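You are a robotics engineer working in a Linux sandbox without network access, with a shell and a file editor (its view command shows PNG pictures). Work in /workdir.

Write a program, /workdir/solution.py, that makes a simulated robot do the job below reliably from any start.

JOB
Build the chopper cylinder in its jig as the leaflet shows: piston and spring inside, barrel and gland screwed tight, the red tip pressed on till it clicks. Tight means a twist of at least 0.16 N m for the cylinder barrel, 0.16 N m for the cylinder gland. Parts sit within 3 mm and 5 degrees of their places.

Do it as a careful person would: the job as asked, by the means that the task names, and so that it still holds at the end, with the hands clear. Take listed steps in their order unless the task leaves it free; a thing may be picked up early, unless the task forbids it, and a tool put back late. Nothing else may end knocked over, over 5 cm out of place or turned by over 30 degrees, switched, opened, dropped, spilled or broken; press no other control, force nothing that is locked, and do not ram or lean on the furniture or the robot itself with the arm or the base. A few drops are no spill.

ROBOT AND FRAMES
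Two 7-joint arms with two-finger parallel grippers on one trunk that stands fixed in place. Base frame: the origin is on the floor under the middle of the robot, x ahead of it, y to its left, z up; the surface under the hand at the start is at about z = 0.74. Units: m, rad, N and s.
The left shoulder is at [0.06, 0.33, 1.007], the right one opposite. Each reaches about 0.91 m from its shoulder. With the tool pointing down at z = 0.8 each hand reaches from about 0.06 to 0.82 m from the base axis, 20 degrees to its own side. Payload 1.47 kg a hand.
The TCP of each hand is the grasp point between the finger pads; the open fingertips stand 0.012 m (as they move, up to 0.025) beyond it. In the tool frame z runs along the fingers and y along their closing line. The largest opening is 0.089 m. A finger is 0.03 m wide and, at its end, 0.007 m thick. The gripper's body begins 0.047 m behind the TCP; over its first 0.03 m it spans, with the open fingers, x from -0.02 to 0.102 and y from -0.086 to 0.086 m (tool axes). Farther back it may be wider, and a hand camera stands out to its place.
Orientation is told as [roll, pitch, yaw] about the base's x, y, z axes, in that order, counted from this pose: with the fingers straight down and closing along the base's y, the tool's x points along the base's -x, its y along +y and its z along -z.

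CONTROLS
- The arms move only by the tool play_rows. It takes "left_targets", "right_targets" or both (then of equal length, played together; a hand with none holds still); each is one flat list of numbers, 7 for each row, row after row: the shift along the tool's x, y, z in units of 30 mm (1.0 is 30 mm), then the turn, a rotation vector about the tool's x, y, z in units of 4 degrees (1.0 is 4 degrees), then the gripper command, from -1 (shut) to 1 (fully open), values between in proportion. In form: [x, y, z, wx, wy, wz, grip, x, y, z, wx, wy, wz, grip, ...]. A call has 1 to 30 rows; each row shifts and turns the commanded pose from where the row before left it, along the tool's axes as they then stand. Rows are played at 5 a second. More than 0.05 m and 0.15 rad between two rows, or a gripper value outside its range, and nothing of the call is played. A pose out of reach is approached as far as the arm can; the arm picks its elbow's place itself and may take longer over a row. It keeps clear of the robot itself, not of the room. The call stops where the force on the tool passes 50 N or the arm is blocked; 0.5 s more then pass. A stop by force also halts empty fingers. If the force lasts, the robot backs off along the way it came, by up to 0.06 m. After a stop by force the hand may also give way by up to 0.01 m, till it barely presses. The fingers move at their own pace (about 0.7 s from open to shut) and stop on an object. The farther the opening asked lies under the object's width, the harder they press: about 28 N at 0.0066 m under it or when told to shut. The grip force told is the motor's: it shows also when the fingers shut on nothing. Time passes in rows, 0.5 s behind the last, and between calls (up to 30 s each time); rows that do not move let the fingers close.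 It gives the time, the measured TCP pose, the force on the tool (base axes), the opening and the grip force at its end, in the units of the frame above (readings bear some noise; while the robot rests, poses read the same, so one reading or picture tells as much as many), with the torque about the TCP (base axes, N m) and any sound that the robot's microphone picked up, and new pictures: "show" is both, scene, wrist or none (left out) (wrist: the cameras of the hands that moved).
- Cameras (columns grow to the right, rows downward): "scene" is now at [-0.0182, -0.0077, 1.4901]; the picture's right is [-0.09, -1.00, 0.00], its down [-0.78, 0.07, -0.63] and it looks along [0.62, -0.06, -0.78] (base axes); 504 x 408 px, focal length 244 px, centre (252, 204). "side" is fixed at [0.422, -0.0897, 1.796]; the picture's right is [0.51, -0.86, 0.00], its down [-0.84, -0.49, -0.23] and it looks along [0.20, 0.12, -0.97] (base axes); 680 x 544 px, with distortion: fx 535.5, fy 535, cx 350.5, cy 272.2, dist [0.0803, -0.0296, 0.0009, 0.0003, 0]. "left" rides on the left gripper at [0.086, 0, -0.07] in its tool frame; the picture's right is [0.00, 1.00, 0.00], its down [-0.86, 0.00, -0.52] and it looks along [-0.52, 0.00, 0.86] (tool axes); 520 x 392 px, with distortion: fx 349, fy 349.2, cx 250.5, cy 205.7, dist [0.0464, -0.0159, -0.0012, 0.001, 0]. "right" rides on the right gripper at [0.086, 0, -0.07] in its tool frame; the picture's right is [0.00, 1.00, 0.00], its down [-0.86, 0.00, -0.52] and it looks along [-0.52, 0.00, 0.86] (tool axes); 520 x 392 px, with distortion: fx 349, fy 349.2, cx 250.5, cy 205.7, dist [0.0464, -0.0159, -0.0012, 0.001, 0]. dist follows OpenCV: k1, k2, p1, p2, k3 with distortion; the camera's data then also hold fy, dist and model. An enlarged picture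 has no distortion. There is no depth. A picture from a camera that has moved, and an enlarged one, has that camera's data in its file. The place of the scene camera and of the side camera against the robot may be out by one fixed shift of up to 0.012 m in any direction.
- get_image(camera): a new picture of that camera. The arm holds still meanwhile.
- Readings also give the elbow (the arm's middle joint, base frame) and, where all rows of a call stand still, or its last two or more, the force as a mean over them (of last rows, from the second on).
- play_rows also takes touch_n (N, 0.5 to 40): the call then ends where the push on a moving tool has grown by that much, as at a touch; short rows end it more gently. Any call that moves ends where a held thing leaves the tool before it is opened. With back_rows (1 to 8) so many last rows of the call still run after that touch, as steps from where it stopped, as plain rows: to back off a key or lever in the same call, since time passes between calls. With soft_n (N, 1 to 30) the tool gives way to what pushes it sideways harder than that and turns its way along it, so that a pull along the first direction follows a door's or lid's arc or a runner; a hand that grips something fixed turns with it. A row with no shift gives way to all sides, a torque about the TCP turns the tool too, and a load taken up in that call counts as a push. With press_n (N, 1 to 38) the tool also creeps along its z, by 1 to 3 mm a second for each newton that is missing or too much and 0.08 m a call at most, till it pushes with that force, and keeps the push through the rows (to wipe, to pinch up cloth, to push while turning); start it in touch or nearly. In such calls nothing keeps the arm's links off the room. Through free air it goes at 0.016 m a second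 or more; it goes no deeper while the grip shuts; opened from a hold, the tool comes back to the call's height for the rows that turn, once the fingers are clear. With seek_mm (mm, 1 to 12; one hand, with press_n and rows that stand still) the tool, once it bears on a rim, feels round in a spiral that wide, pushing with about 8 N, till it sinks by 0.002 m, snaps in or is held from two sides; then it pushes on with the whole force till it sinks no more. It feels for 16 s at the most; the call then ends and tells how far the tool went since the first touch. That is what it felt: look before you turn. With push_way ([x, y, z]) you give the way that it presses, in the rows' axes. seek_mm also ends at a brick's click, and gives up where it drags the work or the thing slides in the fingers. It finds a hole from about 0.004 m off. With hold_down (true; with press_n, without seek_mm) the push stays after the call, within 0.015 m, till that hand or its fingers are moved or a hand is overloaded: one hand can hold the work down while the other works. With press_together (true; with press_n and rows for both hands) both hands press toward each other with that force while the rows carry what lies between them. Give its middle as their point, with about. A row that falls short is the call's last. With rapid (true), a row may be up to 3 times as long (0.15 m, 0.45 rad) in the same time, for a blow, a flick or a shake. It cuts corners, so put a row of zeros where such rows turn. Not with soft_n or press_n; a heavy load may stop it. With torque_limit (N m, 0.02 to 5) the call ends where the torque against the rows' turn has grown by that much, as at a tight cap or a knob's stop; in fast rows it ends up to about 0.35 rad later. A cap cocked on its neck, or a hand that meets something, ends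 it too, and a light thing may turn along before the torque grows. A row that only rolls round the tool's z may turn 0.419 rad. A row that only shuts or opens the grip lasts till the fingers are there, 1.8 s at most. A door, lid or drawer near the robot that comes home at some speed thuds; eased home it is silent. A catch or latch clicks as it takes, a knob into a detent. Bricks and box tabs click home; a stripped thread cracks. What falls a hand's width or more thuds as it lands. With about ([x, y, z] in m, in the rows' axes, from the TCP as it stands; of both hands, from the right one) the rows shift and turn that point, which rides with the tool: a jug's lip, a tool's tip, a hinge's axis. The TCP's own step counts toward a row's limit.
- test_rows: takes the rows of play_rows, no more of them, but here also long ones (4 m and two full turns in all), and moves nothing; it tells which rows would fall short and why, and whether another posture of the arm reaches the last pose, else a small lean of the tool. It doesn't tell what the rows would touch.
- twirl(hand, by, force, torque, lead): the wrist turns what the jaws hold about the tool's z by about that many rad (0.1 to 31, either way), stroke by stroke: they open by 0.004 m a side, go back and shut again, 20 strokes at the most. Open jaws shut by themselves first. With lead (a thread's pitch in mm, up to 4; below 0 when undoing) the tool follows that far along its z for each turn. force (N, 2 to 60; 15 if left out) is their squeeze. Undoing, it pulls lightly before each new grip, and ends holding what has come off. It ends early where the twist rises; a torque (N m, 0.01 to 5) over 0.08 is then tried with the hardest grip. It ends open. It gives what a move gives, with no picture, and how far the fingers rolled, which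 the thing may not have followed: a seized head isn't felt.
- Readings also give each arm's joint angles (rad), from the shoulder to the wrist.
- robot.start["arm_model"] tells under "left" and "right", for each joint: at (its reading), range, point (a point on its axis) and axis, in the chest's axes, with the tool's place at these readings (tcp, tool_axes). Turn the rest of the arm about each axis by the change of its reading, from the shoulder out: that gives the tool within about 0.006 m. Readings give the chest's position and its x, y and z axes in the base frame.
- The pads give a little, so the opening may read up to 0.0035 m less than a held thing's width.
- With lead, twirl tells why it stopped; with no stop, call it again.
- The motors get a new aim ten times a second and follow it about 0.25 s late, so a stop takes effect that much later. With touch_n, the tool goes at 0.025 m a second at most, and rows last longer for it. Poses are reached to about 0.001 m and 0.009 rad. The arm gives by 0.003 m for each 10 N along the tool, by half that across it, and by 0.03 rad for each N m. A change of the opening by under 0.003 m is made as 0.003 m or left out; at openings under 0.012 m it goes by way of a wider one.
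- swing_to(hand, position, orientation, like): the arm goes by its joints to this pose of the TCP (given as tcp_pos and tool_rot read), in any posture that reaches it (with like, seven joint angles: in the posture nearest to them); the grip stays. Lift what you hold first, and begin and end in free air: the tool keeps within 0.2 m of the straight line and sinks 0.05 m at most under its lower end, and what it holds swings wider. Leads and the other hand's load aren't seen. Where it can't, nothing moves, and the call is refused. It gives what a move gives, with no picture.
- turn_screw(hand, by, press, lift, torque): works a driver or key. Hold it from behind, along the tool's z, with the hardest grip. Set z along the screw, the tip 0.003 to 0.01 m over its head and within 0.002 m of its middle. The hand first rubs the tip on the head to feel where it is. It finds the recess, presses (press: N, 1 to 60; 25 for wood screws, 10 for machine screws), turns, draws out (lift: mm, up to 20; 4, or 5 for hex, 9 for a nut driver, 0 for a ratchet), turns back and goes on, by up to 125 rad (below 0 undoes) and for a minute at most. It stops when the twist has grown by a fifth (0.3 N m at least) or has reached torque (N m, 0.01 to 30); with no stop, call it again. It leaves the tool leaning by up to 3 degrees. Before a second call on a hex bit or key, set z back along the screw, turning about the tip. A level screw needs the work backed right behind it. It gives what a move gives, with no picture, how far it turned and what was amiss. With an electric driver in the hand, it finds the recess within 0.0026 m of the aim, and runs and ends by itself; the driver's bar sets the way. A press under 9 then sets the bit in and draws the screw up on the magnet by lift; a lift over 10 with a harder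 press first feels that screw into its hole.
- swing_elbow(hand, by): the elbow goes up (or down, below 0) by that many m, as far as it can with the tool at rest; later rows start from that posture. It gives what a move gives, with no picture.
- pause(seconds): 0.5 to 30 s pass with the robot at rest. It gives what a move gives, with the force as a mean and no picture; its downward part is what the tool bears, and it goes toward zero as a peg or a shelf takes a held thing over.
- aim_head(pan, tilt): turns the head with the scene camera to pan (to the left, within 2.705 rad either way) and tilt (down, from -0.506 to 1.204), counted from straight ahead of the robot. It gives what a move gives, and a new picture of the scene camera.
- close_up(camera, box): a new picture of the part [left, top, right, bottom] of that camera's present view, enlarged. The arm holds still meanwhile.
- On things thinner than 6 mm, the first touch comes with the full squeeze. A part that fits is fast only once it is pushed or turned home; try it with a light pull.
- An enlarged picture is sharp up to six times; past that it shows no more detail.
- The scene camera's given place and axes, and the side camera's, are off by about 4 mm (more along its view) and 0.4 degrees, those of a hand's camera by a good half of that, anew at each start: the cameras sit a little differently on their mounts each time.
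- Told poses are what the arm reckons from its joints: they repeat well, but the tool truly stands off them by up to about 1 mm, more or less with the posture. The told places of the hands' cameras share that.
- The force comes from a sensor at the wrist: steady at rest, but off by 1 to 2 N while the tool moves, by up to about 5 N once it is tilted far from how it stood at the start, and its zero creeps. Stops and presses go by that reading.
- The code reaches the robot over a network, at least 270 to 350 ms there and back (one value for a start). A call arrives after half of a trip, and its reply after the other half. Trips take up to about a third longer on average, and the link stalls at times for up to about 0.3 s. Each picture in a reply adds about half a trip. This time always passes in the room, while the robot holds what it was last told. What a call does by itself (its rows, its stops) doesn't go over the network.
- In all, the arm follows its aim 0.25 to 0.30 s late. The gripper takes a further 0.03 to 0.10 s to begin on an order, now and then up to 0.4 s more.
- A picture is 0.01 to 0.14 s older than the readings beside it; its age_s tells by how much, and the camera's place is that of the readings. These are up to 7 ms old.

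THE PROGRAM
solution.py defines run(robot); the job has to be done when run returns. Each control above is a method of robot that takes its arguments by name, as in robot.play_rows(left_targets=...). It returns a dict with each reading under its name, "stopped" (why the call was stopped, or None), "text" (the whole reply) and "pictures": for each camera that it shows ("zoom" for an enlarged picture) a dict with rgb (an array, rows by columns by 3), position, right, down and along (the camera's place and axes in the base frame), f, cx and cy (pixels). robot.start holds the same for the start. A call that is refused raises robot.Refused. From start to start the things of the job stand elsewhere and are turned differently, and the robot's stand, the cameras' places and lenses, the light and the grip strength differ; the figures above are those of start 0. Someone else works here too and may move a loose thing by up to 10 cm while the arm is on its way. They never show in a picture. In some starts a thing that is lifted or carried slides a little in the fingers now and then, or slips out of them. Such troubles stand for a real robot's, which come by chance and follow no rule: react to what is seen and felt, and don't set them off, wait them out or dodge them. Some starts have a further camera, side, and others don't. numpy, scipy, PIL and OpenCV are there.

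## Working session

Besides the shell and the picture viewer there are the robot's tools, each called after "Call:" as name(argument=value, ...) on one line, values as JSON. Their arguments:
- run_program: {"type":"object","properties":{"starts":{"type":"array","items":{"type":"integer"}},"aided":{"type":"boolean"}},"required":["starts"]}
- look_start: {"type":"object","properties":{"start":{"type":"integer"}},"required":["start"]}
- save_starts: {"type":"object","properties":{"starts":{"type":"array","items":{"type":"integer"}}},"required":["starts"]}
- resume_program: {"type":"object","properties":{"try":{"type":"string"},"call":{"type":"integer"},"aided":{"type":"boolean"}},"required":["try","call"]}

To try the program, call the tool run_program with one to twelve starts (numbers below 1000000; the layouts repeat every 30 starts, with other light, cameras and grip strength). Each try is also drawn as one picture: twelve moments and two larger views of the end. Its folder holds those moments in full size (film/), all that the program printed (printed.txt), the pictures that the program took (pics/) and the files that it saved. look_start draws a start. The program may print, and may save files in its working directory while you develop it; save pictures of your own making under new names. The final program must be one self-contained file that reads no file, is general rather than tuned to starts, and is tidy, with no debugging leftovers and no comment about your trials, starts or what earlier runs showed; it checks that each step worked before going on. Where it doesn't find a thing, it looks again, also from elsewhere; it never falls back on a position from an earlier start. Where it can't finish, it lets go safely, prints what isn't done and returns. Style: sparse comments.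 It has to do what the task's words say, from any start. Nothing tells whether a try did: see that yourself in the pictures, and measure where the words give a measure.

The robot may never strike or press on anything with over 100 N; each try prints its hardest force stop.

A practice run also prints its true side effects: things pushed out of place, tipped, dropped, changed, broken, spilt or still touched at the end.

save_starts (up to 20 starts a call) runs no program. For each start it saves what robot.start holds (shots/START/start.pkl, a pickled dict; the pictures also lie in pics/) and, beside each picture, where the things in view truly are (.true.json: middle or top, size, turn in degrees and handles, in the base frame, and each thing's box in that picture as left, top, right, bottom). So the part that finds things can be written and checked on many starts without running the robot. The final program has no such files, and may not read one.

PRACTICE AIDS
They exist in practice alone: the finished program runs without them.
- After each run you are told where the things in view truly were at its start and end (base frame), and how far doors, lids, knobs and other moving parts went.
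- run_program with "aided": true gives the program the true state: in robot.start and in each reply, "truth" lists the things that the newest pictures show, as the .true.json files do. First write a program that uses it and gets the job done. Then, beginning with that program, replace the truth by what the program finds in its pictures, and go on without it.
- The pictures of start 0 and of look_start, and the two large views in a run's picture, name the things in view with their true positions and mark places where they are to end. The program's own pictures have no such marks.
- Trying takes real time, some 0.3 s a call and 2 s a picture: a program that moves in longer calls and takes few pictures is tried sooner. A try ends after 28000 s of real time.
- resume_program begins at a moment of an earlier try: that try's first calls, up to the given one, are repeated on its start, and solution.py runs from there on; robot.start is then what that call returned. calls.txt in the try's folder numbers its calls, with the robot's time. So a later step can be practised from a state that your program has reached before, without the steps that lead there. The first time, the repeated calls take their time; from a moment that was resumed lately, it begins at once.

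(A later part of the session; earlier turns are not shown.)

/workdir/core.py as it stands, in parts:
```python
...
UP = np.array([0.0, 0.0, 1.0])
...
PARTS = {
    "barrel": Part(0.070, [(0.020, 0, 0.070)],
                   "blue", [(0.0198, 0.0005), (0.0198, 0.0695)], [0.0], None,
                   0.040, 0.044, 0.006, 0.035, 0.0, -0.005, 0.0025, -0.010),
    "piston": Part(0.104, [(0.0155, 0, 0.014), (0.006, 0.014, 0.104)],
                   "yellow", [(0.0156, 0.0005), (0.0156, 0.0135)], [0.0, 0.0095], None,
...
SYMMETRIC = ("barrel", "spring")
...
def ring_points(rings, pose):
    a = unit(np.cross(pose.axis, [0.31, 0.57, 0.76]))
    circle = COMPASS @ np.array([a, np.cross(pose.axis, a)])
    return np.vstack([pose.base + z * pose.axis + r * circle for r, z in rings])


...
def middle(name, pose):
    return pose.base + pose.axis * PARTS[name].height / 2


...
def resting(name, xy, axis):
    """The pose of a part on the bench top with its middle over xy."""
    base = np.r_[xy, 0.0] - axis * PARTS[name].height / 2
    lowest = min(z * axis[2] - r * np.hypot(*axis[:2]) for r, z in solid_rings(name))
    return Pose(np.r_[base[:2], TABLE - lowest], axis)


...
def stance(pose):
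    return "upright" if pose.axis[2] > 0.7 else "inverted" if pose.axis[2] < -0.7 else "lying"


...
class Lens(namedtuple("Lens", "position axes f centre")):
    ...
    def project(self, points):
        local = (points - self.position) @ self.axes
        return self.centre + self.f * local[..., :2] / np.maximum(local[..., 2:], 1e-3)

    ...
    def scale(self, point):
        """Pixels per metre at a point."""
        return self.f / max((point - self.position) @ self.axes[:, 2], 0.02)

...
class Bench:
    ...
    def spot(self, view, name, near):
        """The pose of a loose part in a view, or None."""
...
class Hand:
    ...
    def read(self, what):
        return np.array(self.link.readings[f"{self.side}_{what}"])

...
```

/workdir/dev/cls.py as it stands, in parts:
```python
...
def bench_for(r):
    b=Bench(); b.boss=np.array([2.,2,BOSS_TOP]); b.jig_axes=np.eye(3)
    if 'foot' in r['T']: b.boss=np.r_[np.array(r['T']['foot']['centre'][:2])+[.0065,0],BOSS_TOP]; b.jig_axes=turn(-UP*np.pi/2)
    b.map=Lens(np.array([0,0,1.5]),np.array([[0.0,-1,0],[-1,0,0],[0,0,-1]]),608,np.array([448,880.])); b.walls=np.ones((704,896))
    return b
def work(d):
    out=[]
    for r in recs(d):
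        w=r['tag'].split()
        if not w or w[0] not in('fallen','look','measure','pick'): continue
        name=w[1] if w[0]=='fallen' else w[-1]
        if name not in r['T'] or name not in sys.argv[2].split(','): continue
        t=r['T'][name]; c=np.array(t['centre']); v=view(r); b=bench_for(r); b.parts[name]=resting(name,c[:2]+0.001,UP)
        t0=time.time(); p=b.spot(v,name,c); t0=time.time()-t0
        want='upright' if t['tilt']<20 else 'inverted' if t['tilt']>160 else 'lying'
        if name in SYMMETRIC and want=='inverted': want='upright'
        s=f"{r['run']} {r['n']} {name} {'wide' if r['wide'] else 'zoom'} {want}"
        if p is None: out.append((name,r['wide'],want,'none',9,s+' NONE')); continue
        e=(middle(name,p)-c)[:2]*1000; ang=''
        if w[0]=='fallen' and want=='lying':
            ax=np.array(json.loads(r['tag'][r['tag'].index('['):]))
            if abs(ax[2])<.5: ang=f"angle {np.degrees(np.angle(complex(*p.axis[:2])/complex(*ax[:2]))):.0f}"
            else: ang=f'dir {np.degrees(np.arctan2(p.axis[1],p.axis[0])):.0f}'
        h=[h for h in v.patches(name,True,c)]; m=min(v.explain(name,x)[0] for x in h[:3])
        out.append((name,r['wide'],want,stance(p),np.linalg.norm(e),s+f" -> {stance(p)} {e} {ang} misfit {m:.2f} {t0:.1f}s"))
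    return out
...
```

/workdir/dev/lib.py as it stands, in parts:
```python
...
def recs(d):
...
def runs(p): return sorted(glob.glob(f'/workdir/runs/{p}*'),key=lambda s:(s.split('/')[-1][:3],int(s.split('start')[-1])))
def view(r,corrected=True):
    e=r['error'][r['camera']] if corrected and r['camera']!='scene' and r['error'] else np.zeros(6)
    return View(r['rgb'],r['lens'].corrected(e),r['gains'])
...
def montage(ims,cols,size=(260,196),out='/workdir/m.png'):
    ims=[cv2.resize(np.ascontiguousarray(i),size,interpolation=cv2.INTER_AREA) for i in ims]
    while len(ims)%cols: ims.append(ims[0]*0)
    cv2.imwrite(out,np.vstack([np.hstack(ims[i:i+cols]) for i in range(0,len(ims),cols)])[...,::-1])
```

```bash
cd /workdir && cat > dev/lg.sh <<'EOF'
#!/bin/bash
# condensed log
grep -v "^      \[\|^> choose\|^> look\|^> measure\|shares\|^> in_place\|^> survey\|^> calibrate" runs/$1/log.txt | cut -c1-170
EOF
chmod +x dev/lg.sh; dev/lg.sh 021_start0 | sed -n 9,70p
```

```text
> pick barrel
< choose_grip barrel (0.8s) right yaw 181.0 lean 18.0 q [0.54 0.74 0.05 1.18 0.13 1.49 0.54]
< look right barrel (0.1s) True true [0.494, 0.024, 0.76] tilt 90 yaw -179.0 err_mm [ 2.2 -0.6  0. ] axis [-1.   -0.02 -0.  ]
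< measure right barrel (0.1s) True true [0.494, 0.024, 0.76] tilt 90 yaw -179.0 err_mm [ 1.9 -0.2  0. ] axis [-1.   -0.02 -0.  ]
HARNESS drops barrel
> let_go 
< in_place barrel (0.1s) False
> pick barrel
< choose_grip barrel (1.0s) right yaw 150.0 lean 14.0 q [0.47 0.62 0.06 1.27 0.18 1.38 1.  ]
< look right barrel (0.3s) False true [0.556, -0.092, 0.76] tilt 90 yaw 92.0 err_mm [-17.8 117.   15. ] axis [0. 0. 1.]
> search barrel
< survey  (1.0s) ['barrel', 'piston', 'spring', 'gland', 'tip'][0.6306 0.0493 0.784 ][ 0. -1.  0.]
    piston true [0.643, 0.183, 0.792] tilt 0 yaw 67.0 err_mm [-4.5 -2.5  0. ] axis [0. 0. 1.]
    spring true [0.579, -0.18, 0.758] tilt 0 yaw 35.0 err_mm [-0.   1.9  0. ] axis [0. 0. 1.]
    gland true [0.667, -0.228, 0.753] tilt 0 yaw -167.0 err_mm [-1.7  2.6 -0.2] axis [0. 0. 1.]
    tip true [0.572, -0.121, 0.749] tilt 0 yaw 22.0 err_mm [ 0.1 -0.4  0. ] axis [0. 0. 1.]
    barrel true [0.556, -0.092, 0.76] tilt 90 yaw 92.0 err_mm [-0.2  1.   0. ] axis [1.   0.02 0.  ]
< choose_grip barrel (0.4s) None
> make_room barrel
< choose_grip tip (0.4s) None
< choose_grip spring (0.9s) right yaw 75.0 lean -7.0 q [ 0.37  0.37 -0.02  1.73 -0.1   1.11  2.23]
> pick spring
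< choose_grip spring (0.9s) right yaw 75.0 lean -7.0 q [ 0.37  0.37 -0.02  1.73 -0.1   1.11  2.23]
< look right spring (0.2s) True true [0.579, -0.18, 0.758] tilt 0 yaw 35.0 err_mm [ 1.3 -0.6  0. ] axis [0. 0. 1.]
< measure right spring (0.1s) True true [0.579, -0.18, 0.758] tilt 0 yaw 35.0 err_mm [ 1.  -0.6  0. ] axis [0. 0. 1.]
HARNESS drops spring
! make_room: the spring slipped out of the fingers
! pick: the spring slipped out of the fingers
> let_go 
< in_place barrel (0.1s) False
> pick barrel
< choose_grip barrel (0.4s) None
> make_room barrel
< choose_grip tip (0.4s) None
< choose_grip spring (0.9s) right yaw 105.0 lean -7.0 q [ 0.41  0.34 -0.03  1.79 -0.13  1.03  1.75]
> pick spring
< choose_grip spring (0.9s) right yaw 105.0 lean -7.0 q [ 0.41  0.34 -0.03  1.79 -0.13  1.03  1.75]
< look right spring (0.1s) False true [0.673, -0.435, 0.754] tilt 90 yaw 135.0 err_mm [-88.8 270.3   4. ] axis [0. 0. 1.]
> search spring
< survey  (0.9s) ['barrel', 'piston', 'spring', 'gland', 'tip'][0.6306 0.0493 0.784 ][ 0. -1.  0.]
    piston true [0.643, 0.183, 0.792] tilt 0 yaw 67.0 err_mm [-4.5 -2.6  0. ] axis [0. 0. 1.]
    gland true [0.667, -0.228, 0.753] tilt 0 yaw -167.0 err_mm [-1.7  2.6 -0.2] axis [0. 0. 1.]
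    tip true [0.572, -0.121, 0.749] tilt 0 yaw 22.0 err_mm [-0.  -0.3  0. ] axis [0. 0. 1.]
    barrel true [0.556, -0.092, 0.76] tilt 90 yaw 92.0 err_mm [-0.1  1.   0. ] axis [1.   0.03 0.  ]
    spring true [0.673, -0.435, 0.754] tilt 90 yaw 135.0 err_mm [-1.3  3.8  0. ] axis [0.71 0.71 0.  ]
< choose_grip spring (0.3s) right yaw 45.0 lean 24.0 q [-0.48  0.36  0.13  1.87  0.48  0.79  1.68]
< look right spring (0.2s) True true [0.673, -0.435, 0.754] tilt 90 yaw 135.0 err_mm [-0.2 -0.7  0. ] axis [ 0.7   0.72 -0.  ]
< measure right spring (0.1s) True true [0.673, -0.435, 0.754] tilt 90 yaw 135.0 err_mm [ 0.6 -0.   0. ] axis [ 0.7   0.72 -0.  ]
> put_down right
< choose_grip barrel (0.4s) None
> make_room barrel
< choose_grip tip (0.4s) None
< choose_grip spring (1.0s) right yaw 90.0 lean -7.0 q [ 0.66  0.11 -0.01  2.09 -0.11  1.02  2.29]
> pick spring
< choose_grip spring (1.0s) right yaw 90.0 lean -7.0 q [ 0.66  0.11 -0.01  2.09 -0.11  1.02  2.29]
< look right spring (0.2s) True true [0.441, -0.081, 0.758] tilt 180 yaw 113.0 err_mm [ 0.9 -1.   0. ] axis [0. 0. 1.]
< measure right spring (0.1s) True true [0.441, -0.081, 0.758] tilt 180 yaw 113.0 err_mm [ 0.8 -0.6  0. ] axis [0. 0. 1.]
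> put_down right
< choose_grip barrel (0.4s) None
> make_room barrel
< choose_grip tip (0.4s) None
! make_room: the barrel is out of reach
```

View /workdir/runs/021_start0/film.png

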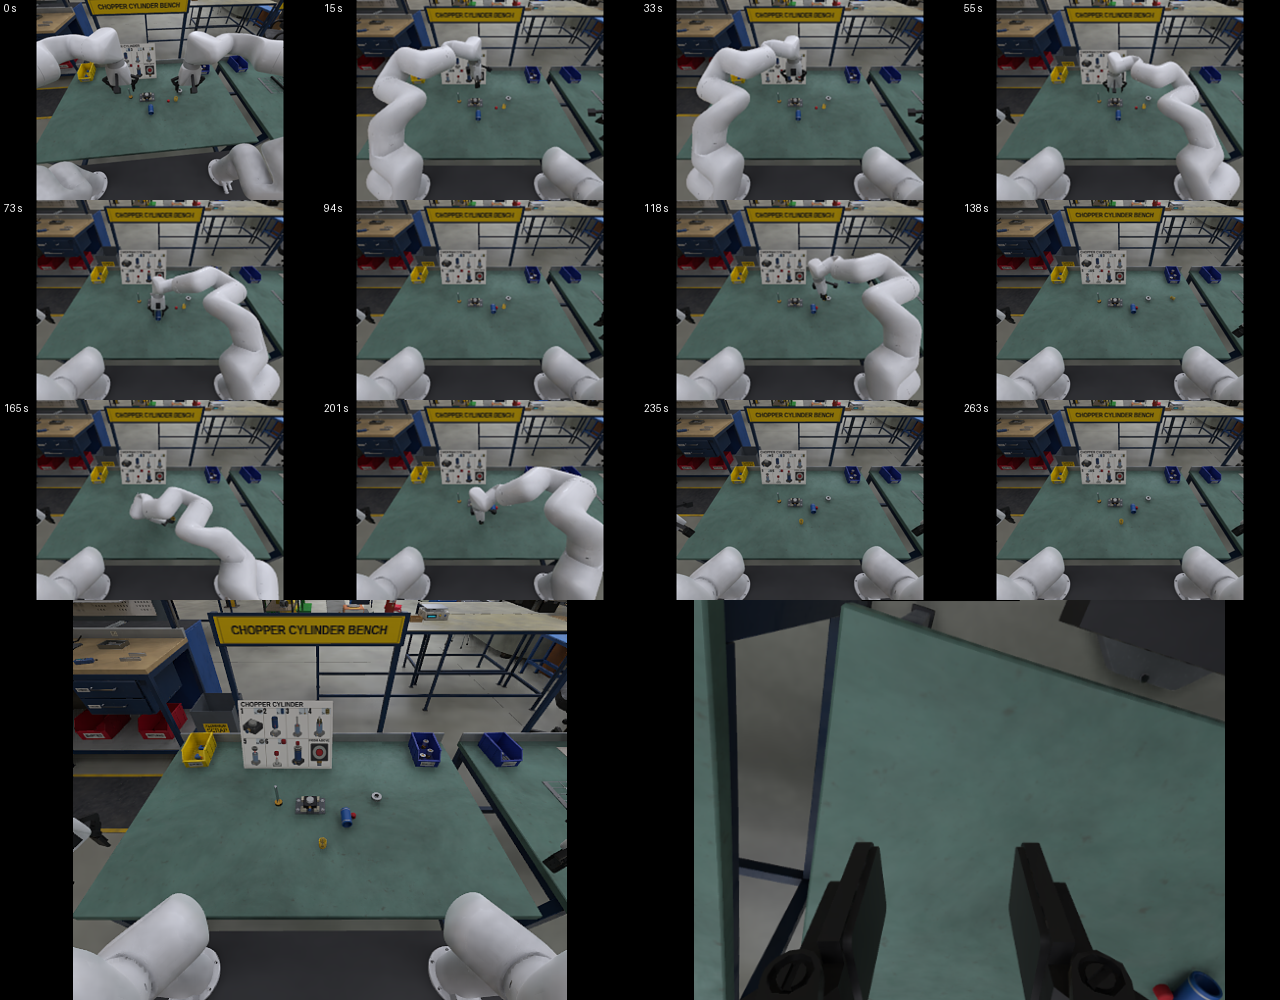

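```bash
cd /workdir && dev/lg.sh 021_start1 | grep -v "^    \|^> let_go\|^< in_place" | sed -n '/HARNESS drops piston/,$p' | head -70
```

```text
HARNESS drops piston
> pick piston
< choose_grip piston (0.7s) left yaw 210.0 lean -7.0 q [ 0.07 -0.08  0.    2.16 -0.08  0.96  0.64]
< look left piston (0.3s) True true [0.454, 0.295, 0.751] tilt 96 yaw -48.0 err_mm [-0.3  1.4  0.4] axis [-0.96 -0.26 -0.1 ]
< choose_grip piston (0.3s) left yaw 15.0 lean 18.0 q [ 0.08 -0.45  0.09  2.8  -0.19  0.5  -2.56]
< look left piston (0.2s) True true [0.454, 0.295, 0.751] tilt 96 yaw -48.0 err_mm [53.3 14.3 41. ] axis [0. 0. 1.]
< choose_grip piston (0.8s) left yaw 60.0 lean -0.0 q [ 0.05 -0.07 -0.    2.13  0.    1.08 -2.05]
< look left piston (0.2s) True true [0.454, 0.295, 0.751] tilt 96 yaw -48.0 err_mm [-0.1  1.4  0.4] axis [-0.96 -0.24 -0.1 ]
< choose_grip piston (0.3s) left yaw 14.0 lean 18.0 q [ 0.08 -0.45  0.09  2.81 -0.18  0.5  -2.59]
< look left piston (0.2s) True true [0.454, 0.295, 0.751] tilt 96 yaw -48.0 err_mm [53.3 14.3 41. ] axis [0. 0. 1.]
< choose_grip piston (0.8s) left yaw 60.0 lean -0.0 q [ 0.05 -0.07 -0.    2.13  0.    1.08 -2.05]
< look left piston (0.2s) True true [0.454, 0.295, 0.751] tilt 96 yaw -48.0 err_mm [-0.   2.1  0.4] axis [-0.97 -0.23 -0.1 ]
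< choose_grip piston (0.3s) left yaw 13.0 lean 18.0 q [ 0.08 -0.45  0.09  2.81 -0.17  0.5  -2.61]
< look left piston (0.2s) True true [0.454, 0.295, 0.751] tilt 96 yaw -48.0 err_mm [53.1 14.1 41. ] axis [0. 0. 1.]
< choose_grip piston (0.7s) left yaw 60.0 lean -0.0 q [ 0.05 -0.07 -0.    2.13  0.    1.08 -2.05]
< look left piston (0.2s) True true [0.454, 0.295, 0.751] tilt 96 yaw -48.0 err_mm [-0.   1.2  0.4] axis [-0.96 -0.25 -0.1 ]
! pick: the piston can't be pinned down
> pick piston
< choose_grip piston (0.3s) left yaw 14.0 lean 18.0 q [ 0.08 -0.45  0.09  2.8  -0.18  0.5  -2.58]
< look left piston (0.2s) True true [0.454, 0.295, 0.751] tilt 96 yaw -48.0 err_mm [53.  14.3 41. ] axis [0. 0. 1.]
< choose_grip piston (0.7s) left yaw 45.0 lean -7.0 q [-0.02  0.04  0.    1.99  0.09  1.2  -2.41]
< look left piston (0.1s) True true [0.454, 0.295, 0.751] tilt 96 yaw -48.0 err_mm [-0.1  1.   0.4] axis [-0.96 -0.25 -0.1 ]
< choose_grip piston (0.3s) left yaw 14.0 lean 18.0 q [ 0.08 -0.45  0.09  2.8  -0.18  0.5  -2.58]
< look left piston (0.2s) True true [0.454, 0.295, 0.751] tilt 96 yaw -48.0 err_mm [53.3 14.4 41. ] axis [0. 0. 1.]
< choose_grip piston (0.7s) left yaw 45.0 lean -7.0 q [-0.02  0.04  0.    1.99  0.09  1.2  -2.41]
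< look left piston (0.1s) True true [0.454, 0.295, 0.751] tilt 96 yaw -48.0 err_mm [-0.1  1.2  0.4] axis [-0.96 -0.25 -0.1 ]
< choose_grip piston (0.3s) left yaw 14.0 lean 18.0 q [ 0.08 -0.45  0.09  2.8  -0.18  0.5  -2.58]
< look left piston (0.2s) True true [0.454, 0.295, 0.751] tilt 96 yaw -48.0 err_mm [53.2 14.4 41. ] axis [0. 0. 1.]
< choose_grip piston (0.7s) left yaw 45.0 lean -7.0 q [-0.02  0.04  0.    1.99  0.09  1.2  -2.41]
< look left piston (0.2s) True true [0.454, 0.295, 0.751] tilt 96 yaw -48.0 err_mm [-0.3  1.2  0.4] axis [-0.96 -0.25 -0.1 ]
< choose_grip piston (0.3s) left yaw 14.0 lean 18.0 q [ 0.08 -0.45  0.09  2.81 -0.18  0.5  -2.58]
< look left piston (0.2s) True true [0.454, 0.295, 0.751] tilt 96 yaw -48.0 err_mm [53.5 14.3 41. ] axis [0. 0. 1.]
! pick: the piston can't be pinned down
> pick piston
< choose_grip piston (0.7s) left yaw 90.0 lean -0.0 q [ 0.05 -0.06 -0.    2.13  0.    1.08 -1.52]
< look left piston (0.2s) True true [0.454, 0.295, 0.751] tilt 96 yaw -48.0 err_mm [-0.7  2.   0.4] axis [-0.97 -0.22 -0.1 ]
< choose_grip piston (0.3s) left yaw 13.0 lean 18.0 q [ 0.08 -0.45  0.08  2.81 -0.17  0.49 -2.62]
< look left piston (0.2s) True true [0.454, 0.295, 0.751] tilt 96 yaw -48.0 err_mm [53.1 13.9 41. ] axis [0. 0. 1.]
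< choose_grip piston (0.8s) left yaw 45.0 lean -7.0 q [-0.02  0.04  0.    1.99  0.09  1.2  -2.41]
< look left piston (0.2s) True true [0.454, 0.295, 0.751] tilt 96 yaw -48.0 err_mm [-0.2  1.5  0.4] axis [-0.96 -0.24 -0.1 ]
< choose_grip piston (0.3s) left yaw 14.0 lean 18.0 q [ 0.08 -0.45  0.09  2.81 -0.18  0.5  -2.59]
< look left piston (0.2s) True true [0.454, 0.295, 0.751] tilt 96 yaw -48.0 err_mm [53.3 14.4 41. ] axis [0. 0. 1.]
< choose_grip piston (0.7s) left yaw 45.0 lean -7.0 q [-0.02  0.04  0.    1.99  0.09  1.2  -2.41]
< look left piston (0.2s) True true [0.454, 0.295, 0.751] tilt 96 yaw -48.0 err_mm [-0.2  0.9  0.4] axis [-0.96 -0.25 -0.1 ]
< choose_grip piston (0.3s) right yaw 14.0 lean 9.0 q [ 1.08  1.   -0.04  0.78 -0.08  1.25 -2.32]
< look right piston (0.2s) True true [0.454, 0.295, 0.751] tilt 96 yaw -48.0 err_mm [-1.2 -0.8  0.4] axis [-0.96 -0.26 -0.1 ]
< measure right piston (0.1s) True true [0.454, 0.295, 0.751] tilt 96 yaw -48.0 err_mm [-1.4 -0.6  0.4] axis [-0.96 -0.27 -0.1 ]
! pick: the piston slipped out of the fingers
> pick piston
< choose_grip piston (0.8s) left yaw 30.0 lean -0.0 q [ 0.1  -0.29 -0.    2.35  0.    1.08 -2.52]
< look left piston (0.2s) True true [0.434, 0.29, 0.751] tilt 96 yaw -44.0 err_mm [-0.7  0.2  0.4] axis [-0.96 -0.25 -0.1 ]
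< choose_grip piston (0.2s) left yaw 14.0 lean 18.0 q [ 0.11 -0.53  0.1   2.86 -0.17  0.53 -2.55]
< look left piston (0.2s) True true [0.434, 0.29, 0.751] tilt 96 yaw -44.0 err_mm [52.6 13.8 41. ] axis [0. 0. 1.]
< choose_grip piston (0.8s) left yaw 30.0 lean -0.0 q [ 0.06 -0.13 -0.    2.2   0.    1.08 -2.56]
< look left piston (0.3s) True true [0.434, 0.29, 0.751] tilt 96 yaw -44.0 err_mm [-0.2  0.5  0.4] axis [-0.96 -0.26 -0.1 ]
< choose_grip piston (0.2s) left yaw 15.0 lean 18.0 q [ 0.11 -0.53  0.1   2.86 -0.18  0.53 -2.54]
< look left piston (0.2s) True true [0.434, 0.29, 0.751] tilt 96 yaw -44.0 err_mm [53.2 14.  41. ] axis [0. 0. 1.]
< choose_grip piston (0.8s) left yaw 30.0 lean -0.0 q [ 0.06 -0.13 -0.    2.2   0.    1.08 -2.56]
< look left piston (0.2s) True true [0.434, 0.29, 0.751] tilt 96 yaw -44.0 err_mm [0.  0.5 0.4] axis [-0.96 -0.26 -0.1 ]
< choose_grip piston (0.2s) left yaw 15.0 lean 18.0 q [ 0.11 -0.53  0.1   2.86 -0.18  0.53 -2.54]
< look left piston (0.2s) True true [0.434, 0.29, 0.751] tilt 96 yaw -44.0 err_mm [52.5 14.  41. ] axis [0. 0. 1.]
< choose_grip piston (0.8s) left yaw 30.0 lean -0.0 q [ 0.06 -0.13 -0.    2.2   0.    1.08 -2.56]
< look left piston (0.3s) True true [0.434, 0.29, 0.751] tilt 96 yaw -44.0 err_mm [-0.1  0.4  0.4] axis [-0.96 -0.26 -0.1 ]
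! pick: the piston can't be pinned down
> pick piston
< choose_grip piston (0.2s) left yaw 15.0 lean 18.0 q [ 0.11 -0.53  0.1   2.86 -0.18  0.53 -2.54]
< look left piston (0.2s) True true [0.434, 0.29, 0.751] tilt 96 yaw -44.0 err_mm [53. 14. 41.] axis [0. 0. 1.]
< choose_grip piston (0.8s) left yaw 90.0 lean -0.0 q [ 0.06 -0.13 -0.    2.2   0.    1.08 -1.51]
< look left piston (0.2s) True true [0.434, 0.29, 0.751] tilt 96 yaw -44.0 err_mm [-0.8  0.6  0.4] axis [-0.96 -0.25 -0.1 ]
< choose_grip piston (0.2s) left yaw 14.0 lean 18.0 q [ 0.11 -0.53  0.1   2.86 -0.17  0.53 -2.55]
```

```bash
cd /workdir && dev/lg.sh 021_start6 | grep -v "^    \|^> let_go\|^< in_place" | sed -n '/HARNESS drops piston/,$p' | head -50
```

```text
HARNESS drops piston
> pick piston
< choose_grip piston (0.9s) left yaw 120.0 lean -0.0 q [ 0.52  0.15 -0.    1.87 -0.    1.12 -0.53]
< look left piston (0.5s) True true [0.437, 0.12, 0.751] tilt 96 yaw 58.0 err_mm [ 36.7 -22.5  41. ] axis [0. 0. 1.]
< choose_grip piston (0.9s) left yaw 120.0 lean -0.0 q [ 0.51  0.02 -0.    2.03 -0.    1.09 -0.54]
< look left piston (0.3s) True true [0.437, 0.12, 0.751] tilt 96 yaw 58.0 err_mm [0.9 0.2 0.4] axis [-0.83  0.54 -0.1 ]
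< choose_grip piston (0.3s) right yaw 327.0 lean 18.0 q [ 1.12  0.47 -0.09  1.66 -0.31  1.05 -1.36]
< look right piston (0.4s) True true [0.437, 0.12, 0.751] tilt 96 yaw 58.0 err_mm [ 45.8 -28.8  41. ] axis [0. 0. 1.]
< choose_grip piston (0.8s) right yaw 315.0 lean 7.0 q [ 0.88  0.45 -0.03  1.46 -0.11  1.25 -1.47]
< look right piston (0.3s) True true [0.437, 0.12, 0.751] tilt 96 yaw 58.0 err_mm [-0.2  0.6  0.4] axis [-0.84  0.53 -0.1 ]
< choose_grip piston (0.3s) right yaw 327.0 lean 18.0 q [ 1.13  0.46 -0.09  1.67 -0.32  1.05 -1.37]
< look right piston (0.5s) True true [0.437, 0.12, 0.751] tilt 96 yaw 58.0 err_mm [ 46.  -28.6  41. ] axis [0. 0. 1.]
< choose_grip piston (0.9s) right yaw 315.0 lean 7.0 q [ 0.88  0.45 -0.03  1.46 -0.11  1.25 -1.47]
< look right piston (0.3s) True true [0.437, 0.12, 0.751] tilt 96 yaw 58.0 err_mm [-0.5  0.7  0.4] axis [-0.84  0.53 -0.1 ]
< choose_grip piston (0.3s) right yaw 327.0 lean 18.0 q [ 1.13  0.46 -0.09  1.67 -0.32  1.05 -1.37]
< look right piston (0.4s) True true [0.437, 0.12, 0.751] tilt 96 yaw 58.0 err_mm [ 45.9 -28.7  41. ] axis [0. 0. 1.]
! pick: the piston can't be pinned down
> pick piston
< choose_grip piston (1.0s) right yaw 255.0 lean -7.0 q [ 0.73  0.3   0.01  1.69  0.07  1.05 -0.59]
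< look right piston (0.5s) True true [0.437, 0.12, 0.751] tilt 96 yaw 58.0 err_mm [-1.1  0.9  0.4] axis [-0.84  0.53 -0.1 ]
< choose_grip piston (0.3s) right yaw 328.0 lean 18.0 q [ 1.13  0.46 -0.09  1.68 -0.32  1.04 -1.38]
< look right piston (0.4s) True true [0.437, 0.12, 0.751] tilt 96 yaw 58.0 err_mm [ 46.  -28.7  41. ] axis [0. 0. 1.]
< choose_grip piston (0.9s) right yaw 285.0 lean -7.0 q [ 0.7   0.36  0.03  1.59  0.11  1.13 -1.15]
< look right piston (0.5s) True true [0.437, 0.12, 0.751] tilt 96 yaw 58.0 err_mm [-1.1  0.3  0.4] axis [-0.84  0.53 -0.1 ]
< choose_grip piston (0.3s) right yaw 328.0 lean 18.0 q [ 1.13  0.46 -0.09  1.68 -0.32  1.04 -1.38]
< look right piston (0.4s) True true [0.437, 0.12, 0.751] tilt 96 yaw 58.0 err_mm [ 46.2 -28.9  41. ] axis [0. 0. 1.]
< choose_grip piston (0.9s) right yaw 285.0 lean -7.0 q [ 0.7   0.36  0.03  1.59  0.11  1.13 -1.15]
< look right piston (0.4s) True true [0.437, 0.12, 0.751] tilt 96 yaw 58.0 err_mm [-0.9  0.4  0.4] axis [-0.84  0.53 -0.1 ]
< choose_grip piston (0.3s) right yaw 328.0 lean 18.0 q [ 1.13  0.46 -0.09  1.68 -0.32  1.04 -1.38]
< look right piston (0.5s) True true [0.437, 0.12, 0.751] tilt 96 yaw 58.0 err_mm [ 46.  -28.5  41. ] axis [0. 0. 1.]
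< choose_grip piston (1.0s) right yaw 285.0 lean -7.0 q [ 0.7   0.36  0.03  1.59  0.11  1.13 -1.15]
< look right piston (0.4s) True true [0.437, 0.12, 0.751] tilt 96 yaw 58.0 err_mm [-1.1  0.2  0.4] axis [-0.85  0.52 -0.1 ]
! pick: the piston can't be pinned down
> pick piston
< choose_grip piston (0.3s) right yaw 329.0 lean 18.0 q [ 1.13  0.45 -0.09  1.68 -0.32  1.04 -1.38]
< look right piston (0.4s) True true [0.437, 0.12, 0.751] tilt 96 yaw 58.0 err_mm [ 46.2 -28.6  41. ] axis [0. 0. 1.]
< choose_grip piston (0.9s) right yaw 315.0 lean -7.0 q [ 0.69  0.45  0.03  1.45  0.11  1.25 -1.68]
< look right piston (0.5s) True true [0.437, 0.12, 0.751] tilt 96 yaw 58.0 err_mm [-0.7  0.   0.4] axis [-0.84  0.53 -0.1 ]
< choose_grip piston (0.3s) right yaw 328.0 lean 18.0 q [ 1.13  0.46 -0.09  1.68 -0.32  1.04 -1.38]
< look right piston (0.5s) True true [0.437, 0.12, 0.751] tilt 96 yaw 58.0 err_mm [ 46.1 -28.8  41. ] axis [0. 0. 1.]
< choose_grip piston (1.1s) right yaw 315.0 lean -7.0 q [ 0.69  0.45  0.03  1.45  0.11  1.25 -1.68]
< look right piston (0.3s) True true [0.437, 0.12, 0.751] tilt 96 yaw 58.0 err_mm [-0.9  0.4  0.4] axis [-0.84  0.53 -0.1 ]
< choose_grip piston (0.3s) right yaw 328.0 lean 18.0 q [ 1.13  0.46 -0.09  1.68 -0.32  1.04 -1.38]
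< look right piston (0.4s) True true [0.437, 0.12, 0.751] tilt 96 yaw 58.0 err_mm [ 46.1 -28.6  41. ] axis [0. 0. 1.]
< choose_grip piston (0.9s) right yaw 315.0 lean -7.0 q [ 0.69  0.45  0.03  1.45  0.11  1.25 -1.68]
< look right piston (0.4s) True true [0.437, 0.12, 0.751] tilt 96 yaw 58.0 err_mm [-0.8  0.1  0.4] axis [-0.84  0.53 -0.1 ]
< choose_grip piston (0.3s) right yaw 328.0 lean 18.0 q [ 1.13  0.46 -0.09  1.68 -0.32  1.04 -1.38]
< look right piston (0.4s) True true [0.437, 0.12, 0.751] tilt 96 yaw 58.0 err_mm [ 46.  -28.7  41. ] axis [0. 0. 1.]
! pick: the piston can't be pinned down
> pick piston
```

```bash
cd /workdir/dev && cat > t2.py <<'EOF'
exec(open('lib.py').read())
name=sys.argv[2]; mode=sys.argv[3] if len(sys.argv)>3 else 'bad'
from cls import bench_for
from multiprocessing import Pool
def work(d):
    out=[];seen=[]
    for r in recs(d):
        w=r['tag'].split()
        if not w or w[0] not in('fallen','look','measure') or name not in r['T']: continue
        if (w[1] if w[0]=='fallen' else w[-1])!=name: continue
        t=r['T'][name]; c=np.array(t['centre']); v=view(r)
        px=v.lens.project(c)
        if not (20<px[0]<500 and 20<px[1]<370): continue
        key=np.r_[c,v.lens.position,r['wide']]
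        if any(np.abs(key-k).max()<0.01 for k in seen): continue
        seen.append(key)
        want='upright' if t['tilt']<20 else 'inverted' if t['tilt']>160 else 'lying'
        if name in SYMMETRIC and want=='inverted': want='upright'
        b=bench_for(r); b.parts[name]=resting(name,c[:2]+0.001,UP); p=b.spot(v,name,c)
        got=stance(p) if p else 'none'; e=np.linalg.norm((middle(name,p)-c)[:2])*1000 if p else 99
        bad=got!=want or e>3
        im=r['rgb'].copy()
        if p:
            for rr,lo,hi in PARTS[name].solid:
                cv2.polylines(im,[cv2.convexHull(v.lens.project(ring_points([(rr,lo),(rr,hi)],p)).astype(np.int32))],True,(255,0,255),1)
        s=int(v.lens.scale(c)*(0.075 if name in('piston','barrel') else 0.04)); x,y=px.astype(int)
        im=np.pad(im,((s,s),(s,s),(0,0)))[y:y+2*s,x:x+2*s]; im=cv2.resize(im,(260,260))
        cv2.putText(im,f"{r['run'][1:].replace('_start',' ')} {r['n']} {want[:3]}>{got[:3]} {e:.0f}",(2,12),0,0.42,(255,255,255),1)
        out.append((bad,want,r['wide'],im,e))
    return out
O=sum(Pool(2).map(work,sum([runs(p) for p in sys.argv[1].split(',')],[])),[])
for k in sorted({o[1:3] for o in O}):
    S=[o for o in O if o[1:3]==k]; print(k,sum(not o[0] for o in S),'of',len(S),'rms',np.sqrt(np.mean([o[4]**2 for o in S if not o[0]]or[0])).round(2))
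ims=[o[3] for o in O if (o[0] if mode=='bad' else o[1]==mode)]
if ims: montage(ims[:30],6,size=(260,260))
EOF
python3 t2.py 019,021 piston
```

```text
('lying', False) 4 of 8 rms 0.54
('lying', True) 33 of 45 rms 1.2
('upright', False) 8 of 8 rms 0.81
('upright', True) 15 of 15 rms 1.49
```

View /workdir/m.png

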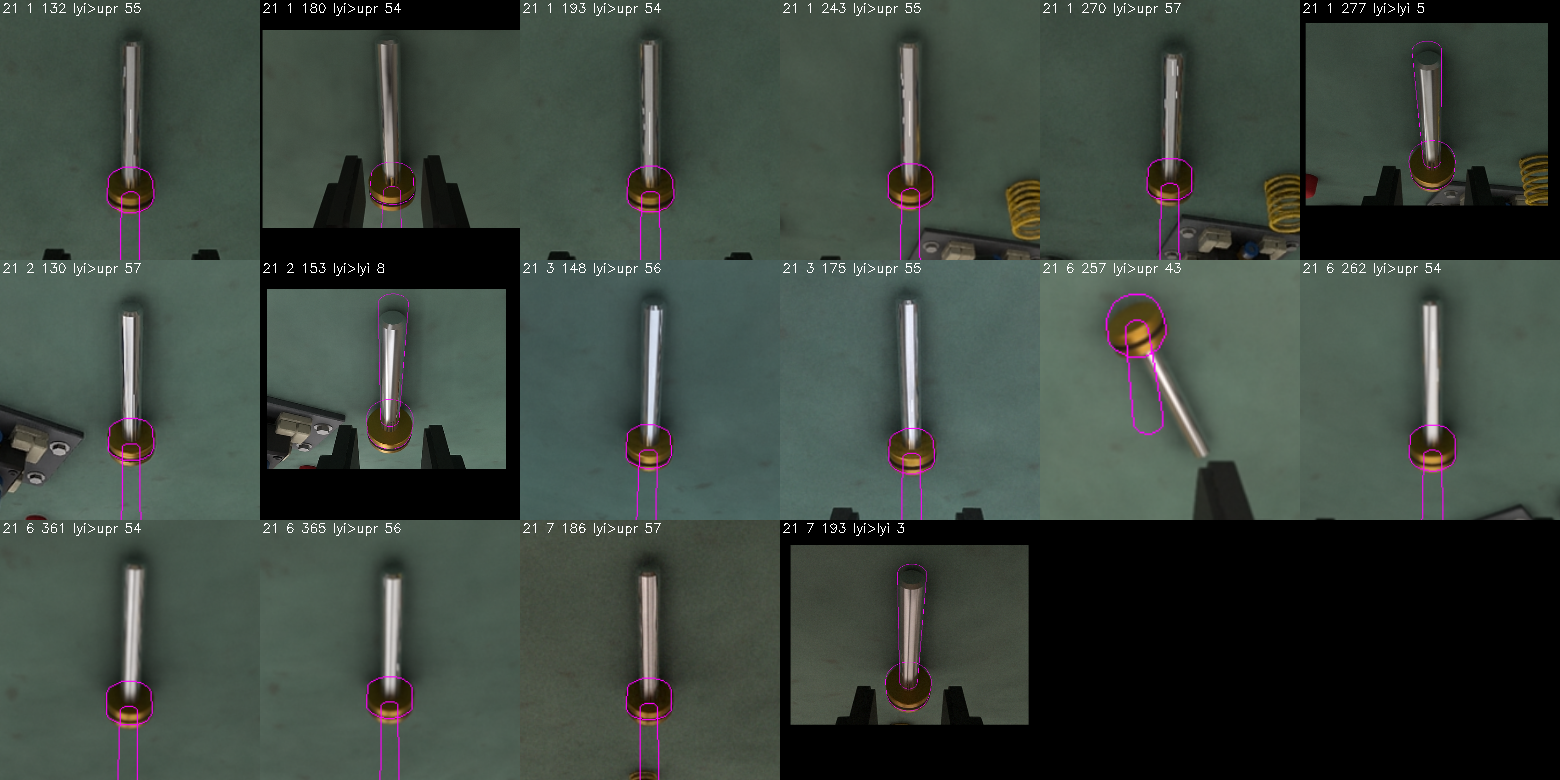

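```bash
cd /workdir/dev && python3 t2.py 019,021 tip && cp ../m.png ../m_tip.png && python3 t2.py 019,021 gland; cd ..;  dev/lg.sh 021_start2 | grep -v "^    \|^> let_go\|^< in_place" | sed -n '/HARNESS drops gland/,$p' | head -40
```

```text
('inverted', False) 1 of 2 rms 1.12
('inverted', True) 3 of 4 rms 0.89
('lying', False) 6 of 6 rms 0.93
('lying', True) 6 of 7 rms 0.74
('upright', False) 4 of 4 rms 1.16
('upright', True) 4 of 4 rms 0.89
('inverted', False) 2 of 6 rms 2.71
('inverted', True) 7 of 12 rms 1.99
('lying', False) 4 of 14 rms 1.81
('lying', True) 16 of 38 rms 1.44
('upright', False) 8 of 8 rms 0.75
('upright', True) 11 of 12 rms 0.81
HARNESS drops gland
> pick gland
< choose_grip gland (0.6s) right yaw 150.0 lean -7.0 q [ 0.13  0.75 -0.03  1.21 -0.06  1.09  0.66]
< look right gland (0.0s) False true [0.814, -0.323, 0.753] tilt 180 yaw -132.0 err_mm [-58.5  49.   -0.2] axis [0. 0. 1.]
> search gland
< survey  (0.8s) ['gland', 'tip'][ 0.6793 -0.051   0.784 ][ 0. -1.  0.]
< choose_grip gland (0.2s) right yaw 45.0 lean 28.0 q [-0.3   0.69  0.2   1.42  0.38  0.79  1.95]
< look right gland (0.2s) True true [0.814, -0.323, 0.753] tilt 180 yaw -132.0 err_mm [-2.3 -3.1 -0.3] axis [-0. -0. -1.]
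< measure right gland (0.2s) True true [0.814, -0.323, 0.753] tilt 180 yaw -132.0 err_mm [-3.5 -4.1 -0.3] axis [-0. -0. -1.]
> insert right
< insert right (0.0s) False
> put_down right
> pick gland
< choose_grip gland (0.4s) left yaw 210.0 lean 24.0 q [0.28 0.65 0.09 1.35 0.27 1.42 0.8 ]
< look left gland (0.2s) True true [0.524, 0.035, 0.762] tilt 90 yaw -60.0 err_mm [-0.2  0.5  0. ] axis [0.87 0.5  0.  ]
< choose_grip gland (0.4s) left yaw 210.0 lean 24.0 q [0.28 0.67 0.09 1.32 0.27 1.43 0.81]
< look left gland (0.2s) True true [0.524, 0.035, 0.762] tilt 90 yaw -60.0 err_mm [-0.1 -0.4  0. ] axis [0.83 0.55 0.  ]
< measure left gland (0.2s) False true [0.524, 0.035, 0.762] tilt 90 yaw -60.0 err_mm [-0.1 -0.4  0. ] axis [0.83 0.55 0.  ]
< choose_grip gland (0.4s) left yaw 214.0 lean 37.0 q [0.15 0.95 0.15 0.9  0.35 1.74 0.84]
< look left gland (0.2s) True true [0.524, 0.035, 0.762] tilt 90 yaw -60.0 err_mm [-2.1  5.6  0. ] axis [1.   0.07 0.  ]
< choose_grip gland (0.4s) left yaw 184.0 lean 24.0 q [0.39 0.88 0.06 0.95 0.15 1.69 0.5 ]
< look left gland (0.2s) True true [0.524, 0.035, 0.762] tilt 90 yaw -60.0 err_mm [ 2.6 -3.3  0. ] axis [0.65 0.76 0.  ]
< choose_grip gland (0.4s) left yaw 230.0 lean 9.0 q [0.44 0.39 0.04 1.75 0.16 1.04 1.26]
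< look left gland (0.2s) True true [0.524, 0.035, 0.762] tilt 90 yaw -60.0 err_mm [-0.9  0.6  0. ] axis [0.88 0.47 0.  ]
< choose_grip gland (0.4s) right yaw 208.0 lean 9.0 q [0.65 0.7  0.01 1.24 0.02 1.36 0.15]
< look right gland (0.1s) True true [0.524, 0.035, 0.762] tilt 90 yaw -60.0 err_mm [-0.2 -0.9  0. ] axis [0.83 0.55 0.  ]
< measure right gland (0.2s) False true [0.524, 0.035, 0.762] tilt 90 yaw -60.0 err_mm [ 2.2 -3.5  0. ] axis [0.67 0.74 0.  ]
< choose_grip gland (0.4s) left yaw 228.0 lean 9.0 q [0.44 0.39 0.04 1.75 0.16 1.05 1.23]
< look left gland (0.2s) True true [0.524, 0.035, 0.762] tilt 90 yaw -60.0 err_mm [ 2.2 -3.5  0. ] axis [0.67 0.74 0.  ]
< measure left gland (0.3s) False true [0.524, 0.035, 0.762] tilt 90 yaw -60.0 err_mm [ 2.2 -3.5  0. ] axis [0.67 0.74 0.  ]
! pick: the gland can't be pinned down
> pick gland
< choose_grip gland (0.4s) left yaw 228.0 lean 37.0 q [0.08 0.71 0.16 1.32 0.45 1.47 0.92]
< look left gland (0.2s) True true [0.524, 0.035, 0.762] tilt 90 yaw -60.0 err_mm [-2.1  6.1  0. ] axis [1.   0.03 0.  ]
< choose_grip gland (0.5s) left yaw 182.0 lean 24.0 q [0.4  0.9  0.06 0.91 0.14 1.71 0.47]
< look left gland (0.4s) True true [0.524, 0.035, 0.762] tilt 90 yaw -60.0 err_mm [ 2.2 -3.5  0. ] axis [0.67 0.74 0.  ]
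< choose_grip gland (0.4s) left yaw 228.0 lean 37.0 q [0.08 0.71 0.16 1.32 0.45 1.47 0.92]
< look left gland (0.2s) True true [0.524, 0.035, 0.762] tilt 90 yaw -60.0 err_mm [-2.2  6.5  0. ] axis [1.   0.02 0.  ]
< choose_grip gland (0.4s) left yaw 181.0 lean 24.0 q [0.4  0.9  0.06 0.9  0.14 1.72 0.46]
< look left gland (0.4s) True true [0.524, 0.035, 0.762] tilt 90 yaw -60.0 err_mm [ 2.2 -3.5  0. ] axis [0.67 0.74 0.  ]
```

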